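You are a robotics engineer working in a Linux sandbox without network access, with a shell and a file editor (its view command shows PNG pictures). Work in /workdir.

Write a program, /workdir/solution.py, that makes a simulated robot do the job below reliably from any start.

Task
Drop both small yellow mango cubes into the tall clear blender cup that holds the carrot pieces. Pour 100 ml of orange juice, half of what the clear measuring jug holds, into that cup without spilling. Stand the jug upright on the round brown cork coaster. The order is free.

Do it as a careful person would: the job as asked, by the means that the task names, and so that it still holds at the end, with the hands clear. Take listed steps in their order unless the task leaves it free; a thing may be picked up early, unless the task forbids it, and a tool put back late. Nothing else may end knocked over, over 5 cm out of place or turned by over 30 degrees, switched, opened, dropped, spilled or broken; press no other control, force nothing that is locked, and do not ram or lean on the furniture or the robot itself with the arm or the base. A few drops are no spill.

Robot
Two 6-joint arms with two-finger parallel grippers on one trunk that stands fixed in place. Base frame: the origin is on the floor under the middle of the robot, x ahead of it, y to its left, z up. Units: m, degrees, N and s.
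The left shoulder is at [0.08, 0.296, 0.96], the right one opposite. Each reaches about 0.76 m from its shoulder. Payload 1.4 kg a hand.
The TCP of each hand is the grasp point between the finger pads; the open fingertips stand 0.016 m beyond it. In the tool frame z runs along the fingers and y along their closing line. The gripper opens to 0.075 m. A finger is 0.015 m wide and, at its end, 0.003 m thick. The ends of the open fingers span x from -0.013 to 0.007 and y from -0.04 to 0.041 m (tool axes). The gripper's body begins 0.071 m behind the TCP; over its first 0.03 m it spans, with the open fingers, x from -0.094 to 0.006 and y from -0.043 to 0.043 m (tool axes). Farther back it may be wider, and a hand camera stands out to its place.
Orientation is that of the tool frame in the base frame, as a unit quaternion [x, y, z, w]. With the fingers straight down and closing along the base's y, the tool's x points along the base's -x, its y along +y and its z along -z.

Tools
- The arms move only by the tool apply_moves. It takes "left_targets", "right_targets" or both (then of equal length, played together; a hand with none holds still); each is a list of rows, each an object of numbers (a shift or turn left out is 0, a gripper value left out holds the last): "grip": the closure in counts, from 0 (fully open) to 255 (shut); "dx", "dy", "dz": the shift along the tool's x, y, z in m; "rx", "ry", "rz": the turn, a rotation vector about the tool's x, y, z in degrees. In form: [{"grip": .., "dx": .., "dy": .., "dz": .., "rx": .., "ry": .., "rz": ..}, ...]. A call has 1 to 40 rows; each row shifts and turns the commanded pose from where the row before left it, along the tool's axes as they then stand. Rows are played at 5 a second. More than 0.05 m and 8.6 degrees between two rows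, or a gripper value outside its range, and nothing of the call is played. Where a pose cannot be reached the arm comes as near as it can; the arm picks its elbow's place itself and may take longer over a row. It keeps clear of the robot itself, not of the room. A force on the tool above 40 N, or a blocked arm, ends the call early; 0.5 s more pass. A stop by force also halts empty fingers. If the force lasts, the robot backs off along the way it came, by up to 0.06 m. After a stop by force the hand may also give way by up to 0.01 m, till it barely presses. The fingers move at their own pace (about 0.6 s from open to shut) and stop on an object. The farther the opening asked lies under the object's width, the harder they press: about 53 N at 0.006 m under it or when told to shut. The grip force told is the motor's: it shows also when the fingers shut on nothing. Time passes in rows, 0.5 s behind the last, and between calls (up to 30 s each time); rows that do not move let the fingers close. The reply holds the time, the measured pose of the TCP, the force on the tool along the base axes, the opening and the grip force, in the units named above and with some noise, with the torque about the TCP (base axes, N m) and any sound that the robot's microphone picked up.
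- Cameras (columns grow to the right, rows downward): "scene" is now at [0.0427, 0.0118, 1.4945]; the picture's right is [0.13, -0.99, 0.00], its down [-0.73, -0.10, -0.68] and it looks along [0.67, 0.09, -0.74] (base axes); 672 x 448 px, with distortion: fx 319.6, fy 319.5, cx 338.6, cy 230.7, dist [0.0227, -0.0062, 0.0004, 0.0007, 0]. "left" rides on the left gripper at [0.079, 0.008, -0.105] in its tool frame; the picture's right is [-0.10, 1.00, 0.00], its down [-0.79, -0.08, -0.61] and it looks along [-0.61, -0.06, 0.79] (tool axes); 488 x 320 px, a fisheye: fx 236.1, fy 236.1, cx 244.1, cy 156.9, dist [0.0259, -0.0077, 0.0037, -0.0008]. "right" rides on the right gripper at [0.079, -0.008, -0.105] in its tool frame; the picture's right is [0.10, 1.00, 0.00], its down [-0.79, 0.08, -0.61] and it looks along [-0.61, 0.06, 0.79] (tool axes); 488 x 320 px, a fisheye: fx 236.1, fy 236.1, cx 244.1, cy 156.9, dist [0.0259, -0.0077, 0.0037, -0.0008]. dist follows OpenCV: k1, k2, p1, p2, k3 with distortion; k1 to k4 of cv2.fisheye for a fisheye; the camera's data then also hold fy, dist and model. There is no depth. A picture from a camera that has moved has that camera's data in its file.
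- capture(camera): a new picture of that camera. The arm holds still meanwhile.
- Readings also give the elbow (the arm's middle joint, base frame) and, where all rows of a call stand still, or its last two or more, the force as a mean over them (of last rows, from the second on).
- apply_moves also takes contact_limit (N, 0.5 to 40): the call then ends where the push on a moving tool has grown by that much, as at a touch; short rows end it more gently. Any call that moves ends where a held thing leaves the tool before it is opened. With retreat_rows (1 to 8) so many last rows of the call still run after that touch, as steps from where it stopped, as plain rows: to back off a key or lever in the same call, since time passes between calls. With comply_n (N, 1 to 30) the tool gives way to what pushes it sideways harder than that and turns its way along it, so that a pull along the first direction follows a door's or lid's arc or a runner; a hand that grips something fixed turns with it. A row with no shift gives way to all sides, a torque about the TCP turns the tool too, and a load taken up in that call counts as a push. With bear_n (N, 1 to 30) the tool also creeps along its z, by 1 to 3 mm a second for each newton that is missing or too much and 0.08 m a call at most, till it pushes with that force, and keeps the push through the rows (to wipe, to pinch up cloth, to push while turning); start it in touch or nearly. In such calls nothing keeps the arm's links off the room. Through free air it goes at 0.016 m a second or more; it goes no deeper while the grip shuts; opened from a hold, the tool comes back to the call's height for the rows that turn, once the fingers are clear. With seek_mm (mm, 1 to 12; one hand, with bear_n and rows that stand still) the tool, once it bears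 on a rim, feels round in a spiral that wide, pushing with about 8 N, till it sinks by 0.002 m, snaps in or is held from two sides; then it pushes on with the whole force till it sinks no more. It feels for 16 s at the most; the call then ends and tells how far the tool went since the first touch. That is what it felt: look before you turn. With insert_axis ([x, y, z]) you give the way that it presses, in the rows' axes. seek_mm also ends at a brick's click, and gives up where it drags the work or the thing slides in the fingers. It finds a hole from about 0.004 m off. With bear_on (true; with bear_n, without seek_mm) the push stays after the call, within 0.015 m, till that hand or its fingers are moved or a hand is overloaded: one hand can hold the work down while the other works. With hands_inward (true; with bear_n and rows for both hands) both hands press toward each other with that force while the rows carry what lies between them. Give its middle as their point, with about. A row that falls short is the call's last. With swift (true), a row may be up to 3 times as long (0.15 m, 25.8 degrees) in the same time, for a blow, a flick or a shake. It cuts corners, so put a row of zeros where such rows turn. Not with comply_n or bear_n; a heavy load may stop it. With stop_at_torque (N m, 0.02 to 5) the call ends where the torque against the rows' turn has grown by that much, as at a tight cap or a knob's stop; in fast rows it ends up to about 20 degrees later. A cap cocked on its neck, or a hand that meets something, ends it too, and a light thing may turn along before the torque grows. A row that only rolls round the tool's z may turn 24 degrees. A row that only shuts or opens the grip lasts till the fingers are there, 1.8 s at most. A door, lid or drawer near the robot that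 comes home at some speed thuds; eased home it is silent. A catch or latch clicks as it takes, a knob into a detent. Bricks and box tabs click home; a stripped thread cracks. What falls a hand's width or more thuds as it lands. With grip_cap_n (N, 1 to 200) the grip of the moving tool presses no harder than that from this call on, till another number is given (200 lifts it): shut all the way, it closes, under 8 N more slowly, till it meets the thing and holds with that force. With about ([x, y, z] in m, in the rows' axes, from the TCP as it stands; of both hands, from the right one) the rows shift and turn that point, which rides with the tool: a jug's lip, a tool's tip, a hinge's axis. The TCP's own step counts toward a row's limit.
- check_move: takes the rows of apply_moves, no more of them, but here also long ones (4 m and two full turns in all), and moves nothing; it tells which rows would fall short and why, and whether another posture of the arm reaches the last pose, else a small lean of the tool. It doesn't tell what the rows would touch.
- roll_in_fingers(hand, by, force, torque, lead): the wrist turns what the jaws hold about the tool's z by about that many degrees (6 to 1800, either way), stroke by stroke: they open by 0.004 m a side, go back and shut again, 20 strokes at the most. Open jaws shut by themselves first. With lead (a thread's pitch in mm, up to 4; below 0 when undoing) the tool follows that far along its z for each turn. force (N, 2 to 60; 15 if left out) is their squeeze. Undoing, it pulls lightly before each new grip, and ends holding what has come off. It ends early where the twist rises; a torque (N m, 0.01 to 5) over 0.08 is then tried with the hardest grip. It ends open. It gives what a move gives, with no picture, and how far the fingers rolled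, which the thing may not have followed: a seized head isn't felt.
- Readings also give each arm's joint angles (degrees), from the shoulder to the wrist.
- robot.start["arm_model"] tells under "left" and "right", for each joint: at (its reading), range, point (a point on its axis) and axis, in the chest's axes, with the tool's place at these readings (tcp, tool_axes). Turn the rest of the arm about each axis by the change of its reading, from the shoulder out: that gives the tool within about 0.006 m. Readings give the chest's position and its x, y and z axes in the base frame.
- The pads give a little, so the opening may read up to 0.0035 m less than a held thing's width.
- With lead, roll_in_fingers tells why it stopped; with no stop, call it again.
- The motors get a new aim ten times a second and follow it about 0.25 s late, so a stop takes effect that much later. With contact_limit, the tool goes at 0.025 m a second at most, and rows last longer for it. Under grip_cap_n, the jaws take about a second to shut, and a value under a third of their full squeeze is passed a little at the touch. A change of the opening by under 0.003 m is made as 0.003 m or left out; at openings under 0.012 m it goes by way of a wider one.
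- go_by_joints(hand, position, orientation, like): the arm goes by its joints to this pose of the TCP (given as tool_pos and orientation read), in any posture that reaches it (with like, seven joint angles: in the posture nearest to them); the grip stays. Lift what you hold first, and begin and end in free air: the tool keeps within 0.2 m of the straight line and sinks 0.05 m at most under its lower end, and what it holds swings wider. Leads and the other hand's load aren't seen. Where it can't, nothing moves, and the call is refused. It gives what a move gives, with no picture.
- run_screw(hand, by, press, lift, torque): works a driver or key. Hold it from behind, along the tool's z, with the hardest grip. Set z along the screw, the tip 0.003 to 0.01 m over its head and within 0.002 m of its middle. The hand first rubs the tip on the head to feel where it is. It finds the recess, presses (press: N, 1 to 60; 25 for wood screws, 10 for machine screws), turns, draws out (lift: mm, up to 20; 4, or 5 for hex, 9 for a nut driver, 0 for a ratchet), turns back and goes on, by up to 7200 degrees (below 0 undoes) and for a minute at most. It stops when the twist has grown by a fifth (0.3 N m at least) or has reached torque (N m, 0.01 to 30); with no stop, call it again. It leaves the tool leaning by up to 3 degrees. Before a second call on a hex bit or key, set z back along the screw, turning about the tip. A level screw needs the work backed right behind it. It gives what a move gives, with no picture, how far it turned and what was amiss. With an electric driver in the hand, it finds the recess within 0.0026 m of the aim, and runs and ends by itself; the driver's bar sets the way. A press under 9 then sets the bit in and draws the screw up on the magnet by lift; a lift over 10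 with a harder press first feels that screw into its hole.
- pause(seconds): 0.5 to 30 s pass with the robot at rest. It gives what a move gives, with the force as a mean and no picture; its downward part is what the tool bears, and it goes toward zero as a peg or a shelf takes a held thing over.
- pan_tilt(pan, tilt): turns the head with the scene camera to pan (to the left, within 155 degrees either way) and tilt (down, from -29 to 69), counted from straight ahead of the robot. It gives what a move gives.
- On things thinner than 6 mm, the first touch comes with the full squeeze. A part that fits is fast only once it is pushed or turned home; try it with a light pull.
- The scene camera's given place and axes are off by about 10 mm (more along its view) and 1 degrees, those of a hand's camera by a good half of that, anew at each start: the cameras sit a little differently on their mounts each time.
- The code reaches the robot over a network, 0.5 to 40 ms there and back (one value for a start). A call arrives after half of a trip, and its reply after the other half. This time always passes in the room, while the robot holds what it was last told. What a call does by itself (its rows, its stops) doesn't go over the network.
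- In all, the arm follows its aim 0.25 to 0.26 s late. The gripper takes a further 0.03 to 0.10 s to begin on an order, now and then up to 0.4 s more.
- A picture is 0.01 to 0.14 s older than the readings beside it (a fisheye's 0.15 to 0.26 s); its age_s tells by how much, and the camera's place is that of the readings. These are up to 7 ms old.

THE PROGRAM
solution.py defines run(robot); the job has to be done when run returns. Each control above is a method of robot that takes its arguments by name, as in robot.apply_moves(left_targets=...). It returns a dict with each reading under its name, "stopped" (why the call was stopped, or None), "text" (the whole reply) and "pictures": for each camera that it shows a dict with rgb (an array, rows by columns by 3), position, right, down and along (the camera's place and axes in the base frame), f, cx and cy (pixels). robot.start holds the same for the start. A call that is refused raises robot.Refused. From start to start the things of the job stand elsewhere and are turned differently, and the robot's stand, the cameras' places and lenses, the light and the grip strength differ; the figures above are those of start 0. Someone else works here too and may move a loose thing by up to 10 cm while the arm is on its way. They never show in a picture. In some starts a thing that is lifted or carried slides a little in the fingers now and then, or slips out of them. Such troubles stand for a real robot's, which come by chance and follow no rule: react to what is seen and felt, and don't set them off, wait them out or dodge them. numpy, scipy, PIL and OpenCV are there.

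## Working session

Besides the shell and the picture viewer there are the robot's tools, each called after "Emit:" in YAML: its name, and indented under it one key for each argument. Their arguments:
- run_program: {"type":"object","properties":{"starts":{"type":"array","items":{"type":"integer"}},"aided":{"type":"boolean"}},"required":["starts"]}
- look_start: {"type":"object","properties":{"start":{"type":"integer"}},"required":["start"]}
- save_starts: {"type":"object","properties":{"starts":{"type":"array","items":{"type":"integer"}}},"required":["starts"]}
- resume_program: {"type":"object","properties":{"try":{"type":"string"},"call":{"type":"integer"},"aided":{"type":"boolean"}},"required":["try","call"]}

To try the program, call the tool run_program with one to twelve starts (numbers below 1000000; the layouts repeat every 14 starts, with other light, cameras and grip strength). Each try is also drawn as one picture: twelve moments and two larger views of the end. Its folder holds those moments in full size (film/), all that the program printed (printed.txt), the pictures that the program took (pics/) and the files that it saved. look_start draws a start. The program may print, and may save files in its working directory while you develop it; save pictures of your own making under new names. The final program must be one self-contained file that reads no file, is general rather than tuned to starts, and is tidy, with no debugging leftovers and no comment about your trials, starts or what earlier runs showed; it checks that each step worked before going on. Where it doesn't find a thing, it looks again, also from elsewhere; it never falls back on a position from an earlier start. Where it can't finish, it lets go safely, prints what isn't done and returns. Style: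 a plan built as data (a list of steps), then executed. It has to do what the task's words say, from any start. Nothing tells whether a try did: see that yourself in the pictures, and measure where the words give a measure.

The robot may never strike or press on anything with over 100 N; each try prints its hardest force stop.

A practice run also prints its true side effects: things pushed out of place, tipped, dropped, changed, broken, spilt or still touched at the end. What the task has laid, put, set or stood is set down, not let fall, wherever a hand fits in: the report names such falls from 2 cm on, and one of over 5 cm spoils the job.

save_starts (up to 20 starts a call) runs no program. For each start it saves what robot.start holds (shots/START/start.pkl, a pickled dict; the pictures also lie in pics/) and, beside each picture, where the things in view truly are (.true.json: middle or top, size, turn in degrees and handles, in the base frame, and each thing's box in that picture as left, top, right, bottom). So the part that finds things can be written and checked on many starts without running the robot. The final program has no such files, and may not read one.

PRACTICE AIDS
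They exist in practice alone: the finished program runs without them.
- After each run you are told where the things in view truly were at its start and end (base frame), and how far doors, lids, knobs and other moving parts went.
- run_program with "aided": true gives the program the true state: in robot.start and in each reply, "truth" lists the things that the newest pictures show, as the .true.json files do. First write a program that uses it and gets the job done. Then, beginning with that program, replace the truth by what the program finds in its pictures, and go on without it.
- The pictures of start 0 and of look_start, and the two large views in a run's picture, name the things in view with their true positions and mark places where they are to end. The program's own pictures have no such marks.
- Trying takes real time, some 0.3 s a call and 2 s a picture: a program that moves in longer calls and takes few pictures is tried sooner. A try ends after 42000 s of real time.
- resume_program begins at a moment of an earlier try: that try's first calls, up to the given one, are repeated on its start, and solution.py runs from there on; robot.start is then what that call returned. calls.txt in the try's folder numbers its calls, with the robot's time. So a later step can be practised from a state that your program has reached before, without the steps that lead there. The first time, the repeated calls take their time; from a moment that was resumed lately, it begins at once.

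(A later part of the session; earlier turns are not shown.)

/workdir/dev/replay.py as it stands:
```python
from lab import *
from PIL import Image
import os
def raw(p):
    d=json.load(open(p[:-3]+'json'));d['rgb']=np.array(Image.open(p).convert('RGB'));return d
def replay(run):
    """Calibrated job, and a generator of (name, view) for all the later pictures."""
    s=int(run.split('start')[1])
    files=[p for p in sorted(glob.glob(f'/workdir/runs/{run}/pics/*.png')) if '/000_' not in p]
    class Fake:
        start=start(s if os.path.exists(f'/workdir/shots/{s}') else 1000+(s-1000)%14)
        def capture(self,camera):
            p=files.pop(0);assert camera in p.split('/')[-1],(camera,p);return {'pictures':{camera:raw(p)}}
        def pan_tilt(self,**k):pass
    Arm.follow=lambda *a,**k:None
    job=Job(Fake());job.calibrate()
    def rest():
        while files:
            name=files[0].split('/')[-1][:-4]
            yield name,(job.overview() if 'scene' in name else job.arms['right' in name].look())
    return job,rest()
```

Emit:
run_program:
  starts: [401393,735328,236117,769865,815867,34819,719166]
  aided: false

```text
start 401393: the program ran to its end; ended at 389 s after 247 calls; force stops 0; side effects: none; picture: runs/097_start401393/film.png
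truly, at the start (base frame, m): mango piece middle [0.673, -0.261, 0.933], turned -83.0 degrees; blender cup middle [0.58, -0.001, 0.995], turned -90.0 degrees; mango piece middle [0.734, -0.292, 0.932], turned 176.0 degrees; measuring jug middle [0.562, 0.225, 0.972], turned 79.0 degrees; coaster middle [0.521, -0.199, 0.903], turned -78.0 degrees; top island utensil unit drawer middle [0.602, 0.33, 0.78], slid to 0.0 (shut 0.0, open 0.475); second island utensil unit drawer middle [0.602, 0.33, 0.636], slid to 0.0 (shut 0.0, open 0.475); right island crockery cupboard door middle [0.404, -0.369, 0.511], turned to 0.0 degrees (shut 0.0, open 108.0); carrot piece middle [0.571, 0.004, 0.938], turned -39.0 degrees; carrot piece middle [0.572, -0.001, 0.915], turned 5.0 degrees; carrot piece middle [0.573, -0.007, 0.961], turned -5.0 degrees; carrot piece middle [0.573, -0.014, 0.985], turned 64.0 degrees; carrot piece middle [0.592, -0.016, 0.941], turned 12.0 degrees; carrot piece middle [0.594, 0.003, 0.914], turned 5.0 degrees; carrot piece middle [0.598, 0.01, 0.964], turned 22.0 degrees
truly, at the end (base frame, m): blender cup middle [0.58, -0.001, 0.995], turned -90.0 degrees; measuring jug middle [0.529, -0.181, 0.978], turned 74.0 degrees; coaster middle [0.521, -0.197, 0.903], turned -79.0 degrees
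truly, parts that move: top island utensil unit drawer slides from 0 (shut) to 475 (open) mm: 0 at the start, 0 to 0 on the way, 0 at the end; second island utensil unit drawer slides from 0 (shut) to 475 (open) mm: 0 at the start, 0 to 0 on the way, 0 at the end; right island crockery cupboard door turns from 0 (shut) to 108 (open) degrees: 0 at the start, 0 to 0 on the way, 0 at the end
Trying to pour 100 ml of juice into the blender cup: the blender cup does not show where it was.
Cubes dropped: 2. Juice poured, as seen in the jug: 104 ml.

start 735328: the program ran to its end; ended at 310 s after 203 calls; force stops 0; side effects: none; picture: runs/097_start735328/film.png
truly, at the start (base frame, m): mango piece middle [0.612, -0.049, 0.933], turned 147.0 degrees; blender cup middle [0.53, 0.099, 0.995], turned -90.0 degrees; mango piece middle [0.684, -0.195, 0.932], turned 35.0 degrees; measuring jug middle [0.542, 0.299, 0.972], turned 62.0 degrees; coaster middle [0.416, 0.085, 0.903], turned -9.0 degrees; carrot piece middle [0.521, 0.104, 0.938], turned -39.0 degrees; carrot piece middle [0.523, 0.086, 0.985], turned 64.0 degrees; carrot piece middle [0.523, 0.093, 0.961], turned -5.0 degrees; carrot piece middle [0.548, 0.11, 0.964], turned 22.0 degrees; carrot piece middle [0.522, 0.099, 0.915], turned 5.0 degrees; carrot piece middle [0.544, 0.103, 0.914], turned 5.0 degrees; carrot piece middle [0.542, 0.084, 0.941], turned 12.0 degrees; top island utensil unit drawer middle [0.552, 0.43, 0.78], slid to 0.0 (shut 0.0, open 0.475)
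truly, at the end (base frame, m): blender cup middle [0.53, 0.099, 0.995], turned -90.0 degrees; measuring jug middle [0.417, 0.068, 0.978], turned -92.0 degrees; coaster middle [0.416, 0.085, 0.903], turned -9.0 degrees
truly, parts that move: top island utensil unit drawer slides from 0 (shut) to 475 (open) mm: 0 at the start, 0 to 0 on the way, 0 at the end; second island utensil unit drawer slides from 0 (shut) to 475 (open) mm: 0 at the start, 0 to 0 on the way, 0 at the end
Cubes dropped: 2. Juice poured, as seen in the jug: 97 ml.

start 236117: the program ran to its end; ended at 367 s after 237 calls; force stops 0; side effects: none; picture: runs/097_start236117/film.png
truly, at the start (base frame, m): mango piece middle [0.623, 0.08, 0.933], turned 131.0 degrees; blender cup middle [0.53, 0.199, 0.995], turned -90.0 degrees; mango piece middle [0.665, -0.081, 0.932], turned 164.0 degrees; measuring jug middle [0.574, 0.391, 0.972], turned -7.0 degrees; coaster middle [0.406, 0.144, 0.903], turned 118.0 degrees; carrot piece middle [0.523, 0.186, 0.985], turned 64.0 degrees; carrot piece middle [0.523, 0.193, 0.961], turned -5.0 degrees; carrot piece middle [0.521, 0.204, 0.938], turned -39.0 degrees; carrot piece middle [0.522, 0.199, 0.915], turned 5.0 degrees; carrot piece middle [0.548, 0.21, 0.964], turned 22.0 degrees; carrot piece middle [0.542, 0.184, 0.941], turned 12.0 degrees; carrot piece middle [0.544, 0.203, 0.914], turned 5.0 degrees; top island storage unit drawer middle [0.552, -0.57, 0.78], slid to 0.0 (shut 0.0, open 0.475); top island utensil unit drawer middle [0.552, 0.53, 0.78], slid to 0.0 (shut 0.0, open 0.475)
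truly, at the end (base frame, m): blender cup middle [0.53, 0.199, 0.995], turned -90.0 degrees; measuring jug middle [0.408, 0.125, 0.978], turned -85.0 degrees; coaster middle [0.406, 0.144, 0.903], turned 118.0 degrees; carrot piece middle [0.523, 0.186, 0.984], turned 64.0 degrees; carrot piece middle [0.523, 0.193, 0.961], turned -5.0 degrees; carrot piece middle [0.548, 0.209, 0.964], turned 23.0 degrees
truly, parts that move: top island storage unit drawer slides from 0 (shut) to 475 (open) mm: 0 at the start, 0 to 0 on the way, 0 at the end; top island utensil unit drawer slides from 0 (shut) to 475 (open) mm: 0 at the start, 0 to 0 on the way, 0 at the end
Trying to drop both mango cubes into the blender cup: the fingers did not get the mango cube.
Cubes dropped: 2. Juice poured, as seen in the jug: 100 ml.

start 769865: the program ran to its end; ended at 306 s after 198 calls; force stops 0; side effects: none; picture: runs/097_start769865/film.png
truly, at the start (base frame, m): mango piece middle [0.641, -0.088, 0.933], turned 91.0 degrees; blender cup middle [0.58, 0.049, 0.995], turned -90.0 degrees; mango piece middle [0.643, -0.229, 0.932], turned 65.0 degrees; measuring jug middle [0.522, 0.27, 0.972], turned 25.0 degrees; coaster middle [0.476, -0.132, 0.903], turned 34.0 degrees; top island utensil unit drawer middle [0.602, 0.38, 0.78], slid to 0.0 (shut 0.0, open 0.475); right island crockery cupboard door middle [0.404, -0.319, 0.511], turned to 0.0 degrees (shut 0.0, open 108.0); second island utensil unit drawer middle [0.602, 0.38, 0.636], slid to 0.0 (shut 0.0, open 0.475); carrot piece middle [0.571, 0.054, 0.938], turned -39.0 degrees; carrot piece middle [0.572, 0.049, 0.915], turned 5.0 degrees; carrot piece middle [0.594, 0.053,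 0.914], turned 5.0 degrees; carrot piece middle [0.573, 0.043, 0.961], turned -5.0 degrees; carrot piece middle [0.573, 0.036, 0.985], turned 64.0 degrees; carrot piece middle [0.598, 0.06, 0.964], turned 22.0 degrees; carrot piece middle [0.592, 0.034, 0.941], turned 12.0 degrees
truly, at the end (base frame, m): blender cup middle [0.58, 0.049, 0.995], turned -90.0 degrees; measuring jug middle [0.476, -0.118, 0.978], turned 88.0 degrees; coaster middle [0.476, -0.132, 0.903], turned 34.0 degrees
truly, parts that move: top island utensil unit drawer slides from 0 (shut) to 475 (open) mm: 0 at the start, 0 to 0 on the way, 0 at the end; right island crockery cupboard door turns from 0 (shut) to 108 (open) degrees: 0 at the start, 0 to 0 on the way, 0 at the end; second island utensil unit drawer slides from 0 (shut) to 475 (open) mm: 0 at the start, 0 to 0 on the way, 0 at the end
Cubes dropped: 2. Juice poured, as seen in the jug: 104 ml.

start 815867: the program ran to its end; ended at 337 s after 213 calls; force stops 0; side effects: none; picture: runs/097_start815867/film.png
truly, at the start (base frame, m): mango piece middle [0.603, -0.217, 0.933], turned 136.0 degrees; blender cup middle [0.53, -0.051, 0.995], turned -90.0 degrees; mango piece middle [0.614, -0.34, 0.932], turned 119.0 degrees; measuring jug middle [0.428, 0.115, 0.972], turned -114.0 degrees; coaster middle [0.5, -0.231, 0.903], turned 102.0 degrees; top island utensil unit drawer middle [0.552, 0.28, 0.78], slid to 0.0 (shut 0.0, open 0.475); carrot piece middle [0.521, -0.046, 0.938], turned -39.0 degrees; carrot piece middle [0.548, -0.04, 0.964], turned 22.0 degrees; carrot piece middle [0.523, -0.057, 0.961], turned -5.0 degrees; carrot piece middle [0.523, -0.064, 0.985], turned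 64.0 degrees; mango middle [0.729, 0.302, 0.926], turned -21.0 degrees; carrot piece middle [0.522, -0.051, 0.915], turned 5.0 degrees; carrot piece middle [0.544, -0.047, 0.914], turned 5.0 degrees; carrot piece middle [0.542, -0.066, 0.941], turned 12.0 degrees
truly, at the end (base frame, m): blender cup middle [0.53, -0.051, 0.995], turned -90.0 degrees; measuring jug middle [0.499, -0.245, 0.978], turned -110.0 degrees; coaster middle [0.5, -0.231, 0.903], turned 101.0 degrees
truly, parts that move: top island utensil unit drawer slides from 0 (shut) to 475 (open) mm: 0 at the start, 0 to 0 on the way, 0 at the end
Cubes dropped: 2. Juice poured, as seen in the jug: 99 ml.

start 34819: the program ran to its end; ended at 343 s after 221 calls; force stops 0; side effects: none; picture: runs/097_start34819/film.png
truly, at the start (base frame, m): mango piece middle [0.606, -0.175, 0.933], turned 140.0 degrees; blender cup middle [0.53, -0.051, 0.995], turned -90.0 degrees; mango piece middle [0.655, -0.339, 0.932], turned 11.0 degrees; measuring jug middle [0.523, 0.139, 0.972], turned -130.0 degrees; coaster middle [0.412, -0.193, 0.903], turned 45.0 degrees; top island utensil unit drawer middle [0.552, 0.28, 0.78], slid to 0.0 (shut 0.0, open 0.475); carrot piece middle [0.521, -0.046, 0.938], turned -39.0 degrees; carrot piece middle [0.548, -0.04, 0.964], turned 22.0 degrees; carrot piece middle [0.523, -0.057, 0.961], turned -5.0 degrees; carrot piece middle [0.523, -0.064, 0.985], turned 64.0 degrees; carrot piece middle [0.522, -0.051, 0.915], turned 5.0 degrees; mango middle [0.729, 0.302, 0.926], turned -21.0 degrees; carrot piece middle [0.542, -0.066, 0.941], turned 12.0 degrees
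truly, at the end (base frame, m): blender cup middle [0.53, -0.051, 0.995], turned -90.0 degrees; measuring jug middle [0.412, -0.177, 0.978], turned 89.0 degrees; coaster middle [0.412, -0.193, 0.903], turned 45.0 degrees
truly, parts that move: top island utensil unit drawer slides from 0 (shut) to 475 (open) mm: 0 at the start, 0 to 0 on the way, 0 at the end; second island utensil unit drawer slides from 0 (shut) to 475 (open) mm: 0 at the start, 0 to 0 on the way, 0 at the end
Trying to drop both mango cubes into the blender cup: the fingers did not get the mango cube.
Cubes dropped: 2. Juice poured, as seen in the jug: 95 ml.

start 719166: the program ran to its end; ended at 303 s after 204 calls; force stops 0; side effects: none; picture: runs/097_start719166/film.png
truly, at the start (base frame, m): mango piece middle [0.627, -0.159, 0.933], turned 178.0 degrees; blender cup middle [0.53, -0.001, 0.995], turned -90.0 degrees; mango piece middle [0.593, -0.296, 0.932], turned 89.0 degrees; measuring jug middle [0.436, 0.229, 0.972], turned 75.0 degrees; coaster middle [0.411, -0.034, 0.903], turned 107.0 degrees; carrot piece middle [0.521, 0.004, 0.938], turned -39.0 degrees; carrot piece middle [0.523, -0.007, 0.961], turned -5.0 degrees; carrot piece middle [0.523, -0.014, 0.985], turned 64.0 degrees; carrot piece middle [0.548, 0.01, 0.964], turned 22.0 degrees; carrot piece middle [0.522, -0.001, 0.915], turned 5.0 degrees; carrot piece middle [0.544, 0.003, 0.914], turned 5.0 degrees; top island utensil unit drawer middle [0.552, 0.33, 0.78], slid to 0.0 (shut 0.0, open 0.475); carrot piece middle [0.542, -0.016, 0.941], turned 12.0 degrees
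truly, at the end (base frame, m): blender cup middle [0.53, -0.001, 0.995], turned -90.0 degrees; measuring jug middle [0.41, -0.02, 0.978], turned 107.0 degrees; coaster middle [0.411, -0.034, 0.903], turned 107.0 degrees
truly, parts that move: top island utensil unit drawer slides from 0 (shut) to 475 (open) mm: 0 at the start, 0 to 0 on the way, 0 at the end; second island utensil unit drawer slides from 0 (shut) to 475 (open) mm: 0 at the start, 0 to 0 on the way, 0 at the end
Cubes dropped: 2. Juice poured, as seen in the jug: 99 ml.
```

```bash
cd /workdir/dev; python3 verify.py '096_*'; cp /workdir/pics/z.png /workdir/pics/v096.png; python3 verify.py '097_*'; cp /workdir/pics/z.png /workdir/pics/v097.png; timeout 500 python3 side.py '096_*' '097_*' 2>&1 | tail -15; cp /workdir/pics/z.png /workdir/pics/side_k.png
```

```text
096_start222763 cup level 61.5 mm -> about 108 ml
096_start261908 cup level 57.3 mm -> about 100 ml
096_start397426 cup level 55.8 mm -> about 97 ml
096_start64327 cup level 60.7 mm -> about 106 ml
096_start884560 cup level 50.4 mm -> about 86 ml
096_start926762 cup level 53.2 mm -> about 91 ml
096_start945198 cup level 55.2 mm -> about 95 ml
097_start236117 cup level 49.1 mm -> about 83 ml
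097_start34819 cup level 54.5 mm -> about 94 ml
097_start401393 cup level 60.1 mm -> about 105 ml
097_start719166 cup level 54.6 mm -> about 94 ml
097_start735328 cup level 55.8 mm -> about 97 ml
097_start769865 cup level 58.6 mm -> about 102 ml
097_start815867 cup level 58.8 mm -> about 103 ml
096_start222763 side level 54.0 mm jug reading 99
096_start261908 side level 55.5 mm jug reading 97
096_start397426 side level 51.0 mm jug reading 95
096_start64327 side level 55.0 mm jug reading 98
096_start884560 side level 50.5 mm jug reading 97
096_start926762 side level 47.5 mm jug reading 95
096_start945198 side level 54.5 mm jug reading 101
097_start236117 side level 52.5 mm jug reading 100
097_start34819 side level 49.5 mm jug reading 95
097_start401393 side level 48.0 mm jug reading 104
097_start719166 side level 51.0 mm jug reading 99
097_start735328 side level 51.5 mm jug reading 97
097_start769865 side level 56.0 mm jug reading 104
097_start815867 side level 52.5 mm jug reading 99
```

View /workdir/pics/v096.png

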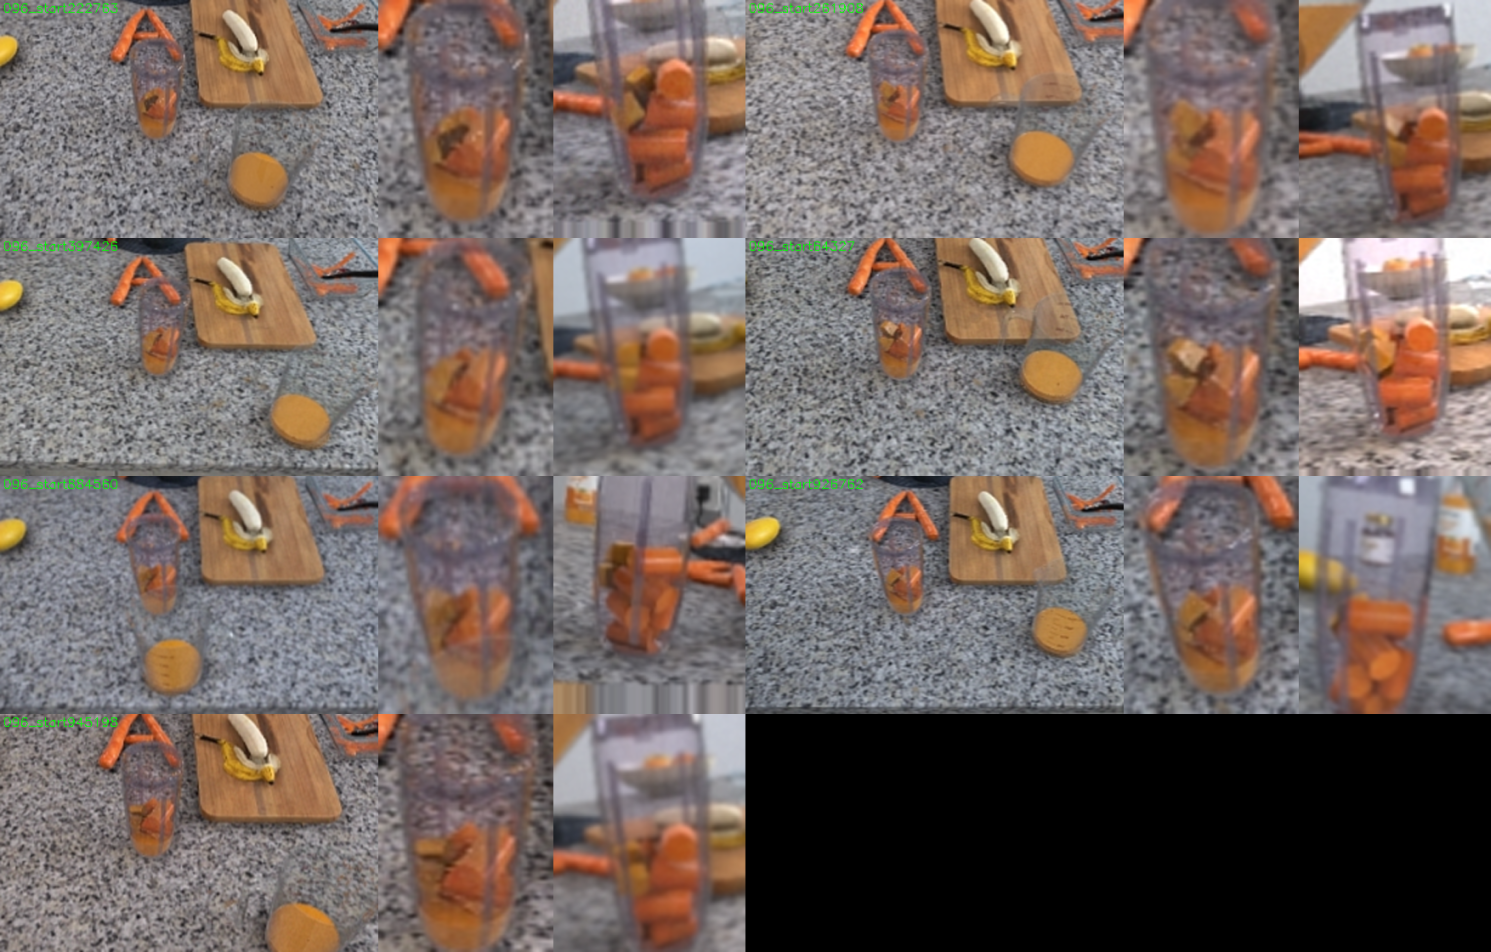

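View /workdir/pics/v097.png

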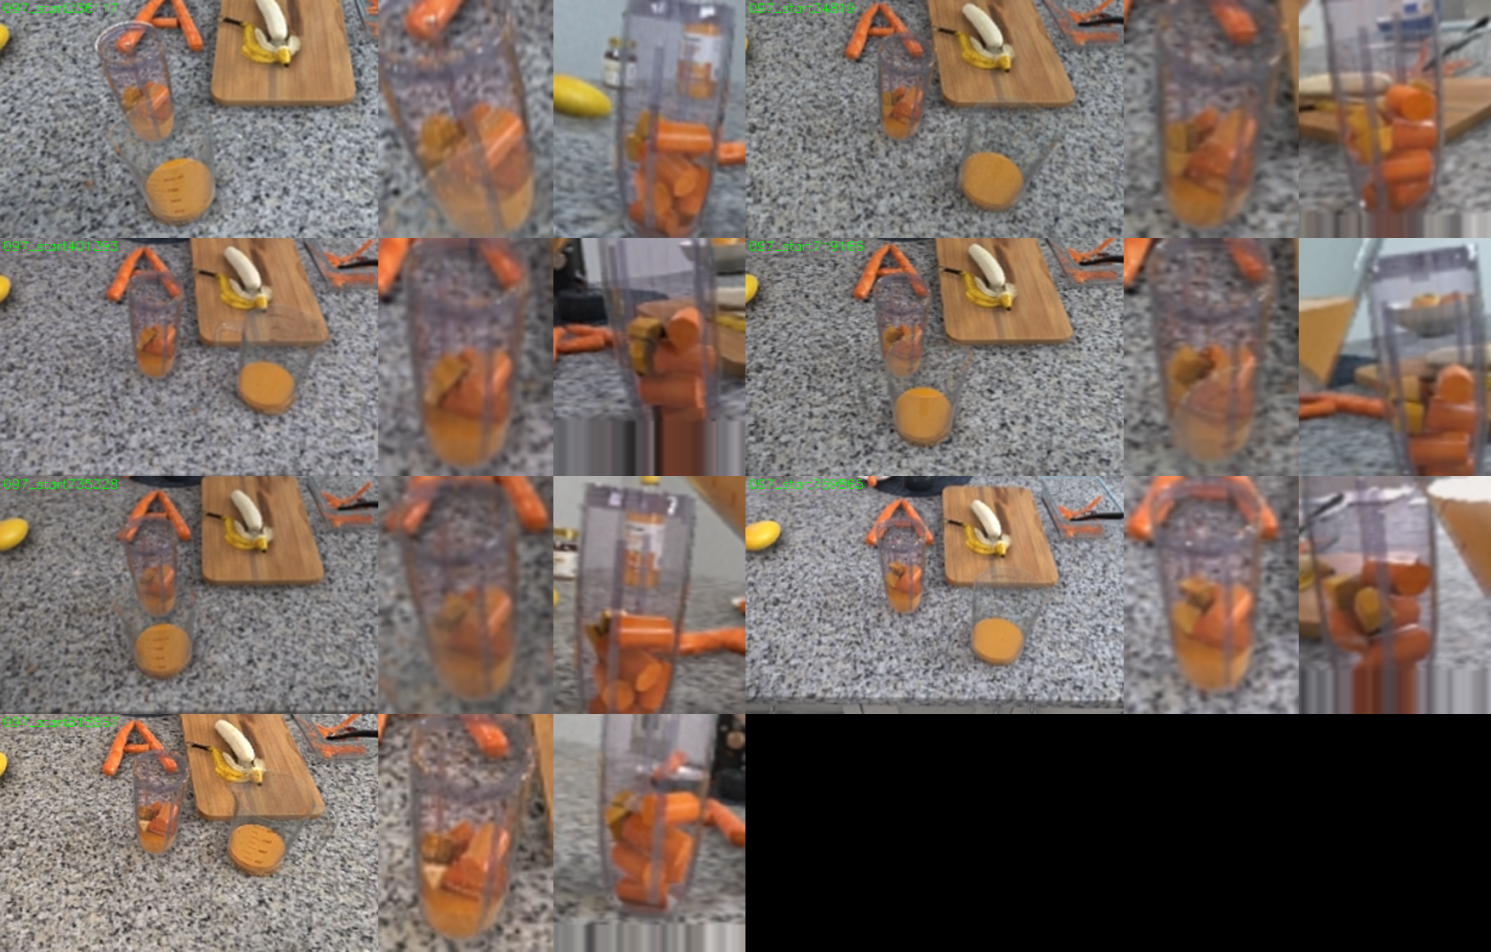

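View /workdir/pics/side_k.png

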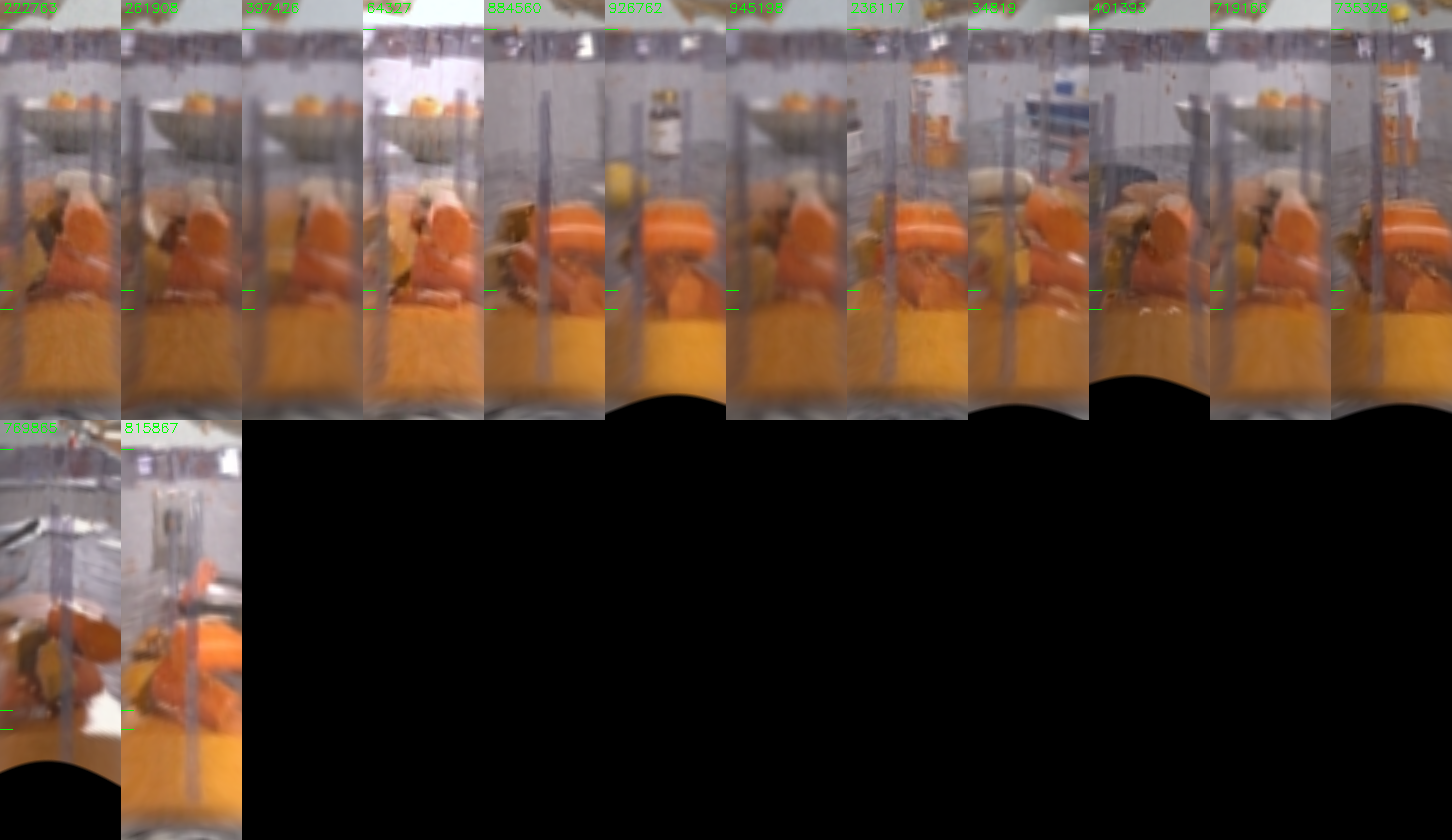

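```bash
cd /workdir/dev; md5sum ../solution.py old/solution_final_k.py /workdir/runs/097_start719166/solution.py; cat parts/*.py | cmp - ../solution.py && echo same; python3 lint.py; grep -nE "open\(|pickle|truth|\.json|imwrite|\.save|test only|SystemError|sleep" ../solution.py; echo '--- prints'; grep -n "print(" ../solution.py; echo '--- trial words'; grep -niE "#.*\b(run|runs|trial|layout|start [0-9]|debug|todo|earlier)\b" ../solution.py; wc -l ../solution.py
```

```text
47c4e69025f955027b5e8879be95e7a1  ../solution.py
47c4e69025f955027b5e8879be95e7a1  old/solution_final_k.py
47c4e69025f955027b5e8879be95e7a1  /workdir/runs/097_start719166/solution.py
same
unused set() long []
--- prints
1668:                print(f'Trying to {step.words}: {mishap}.')
1682:            print(f'Not done: {step.words}.')
1685:    print(f'Cubes dropped: {job.dropped}. Juice poured, as seen in the jug: {job.poured:.0f} ml.')
--- trial words
1685 ../solution.py
```

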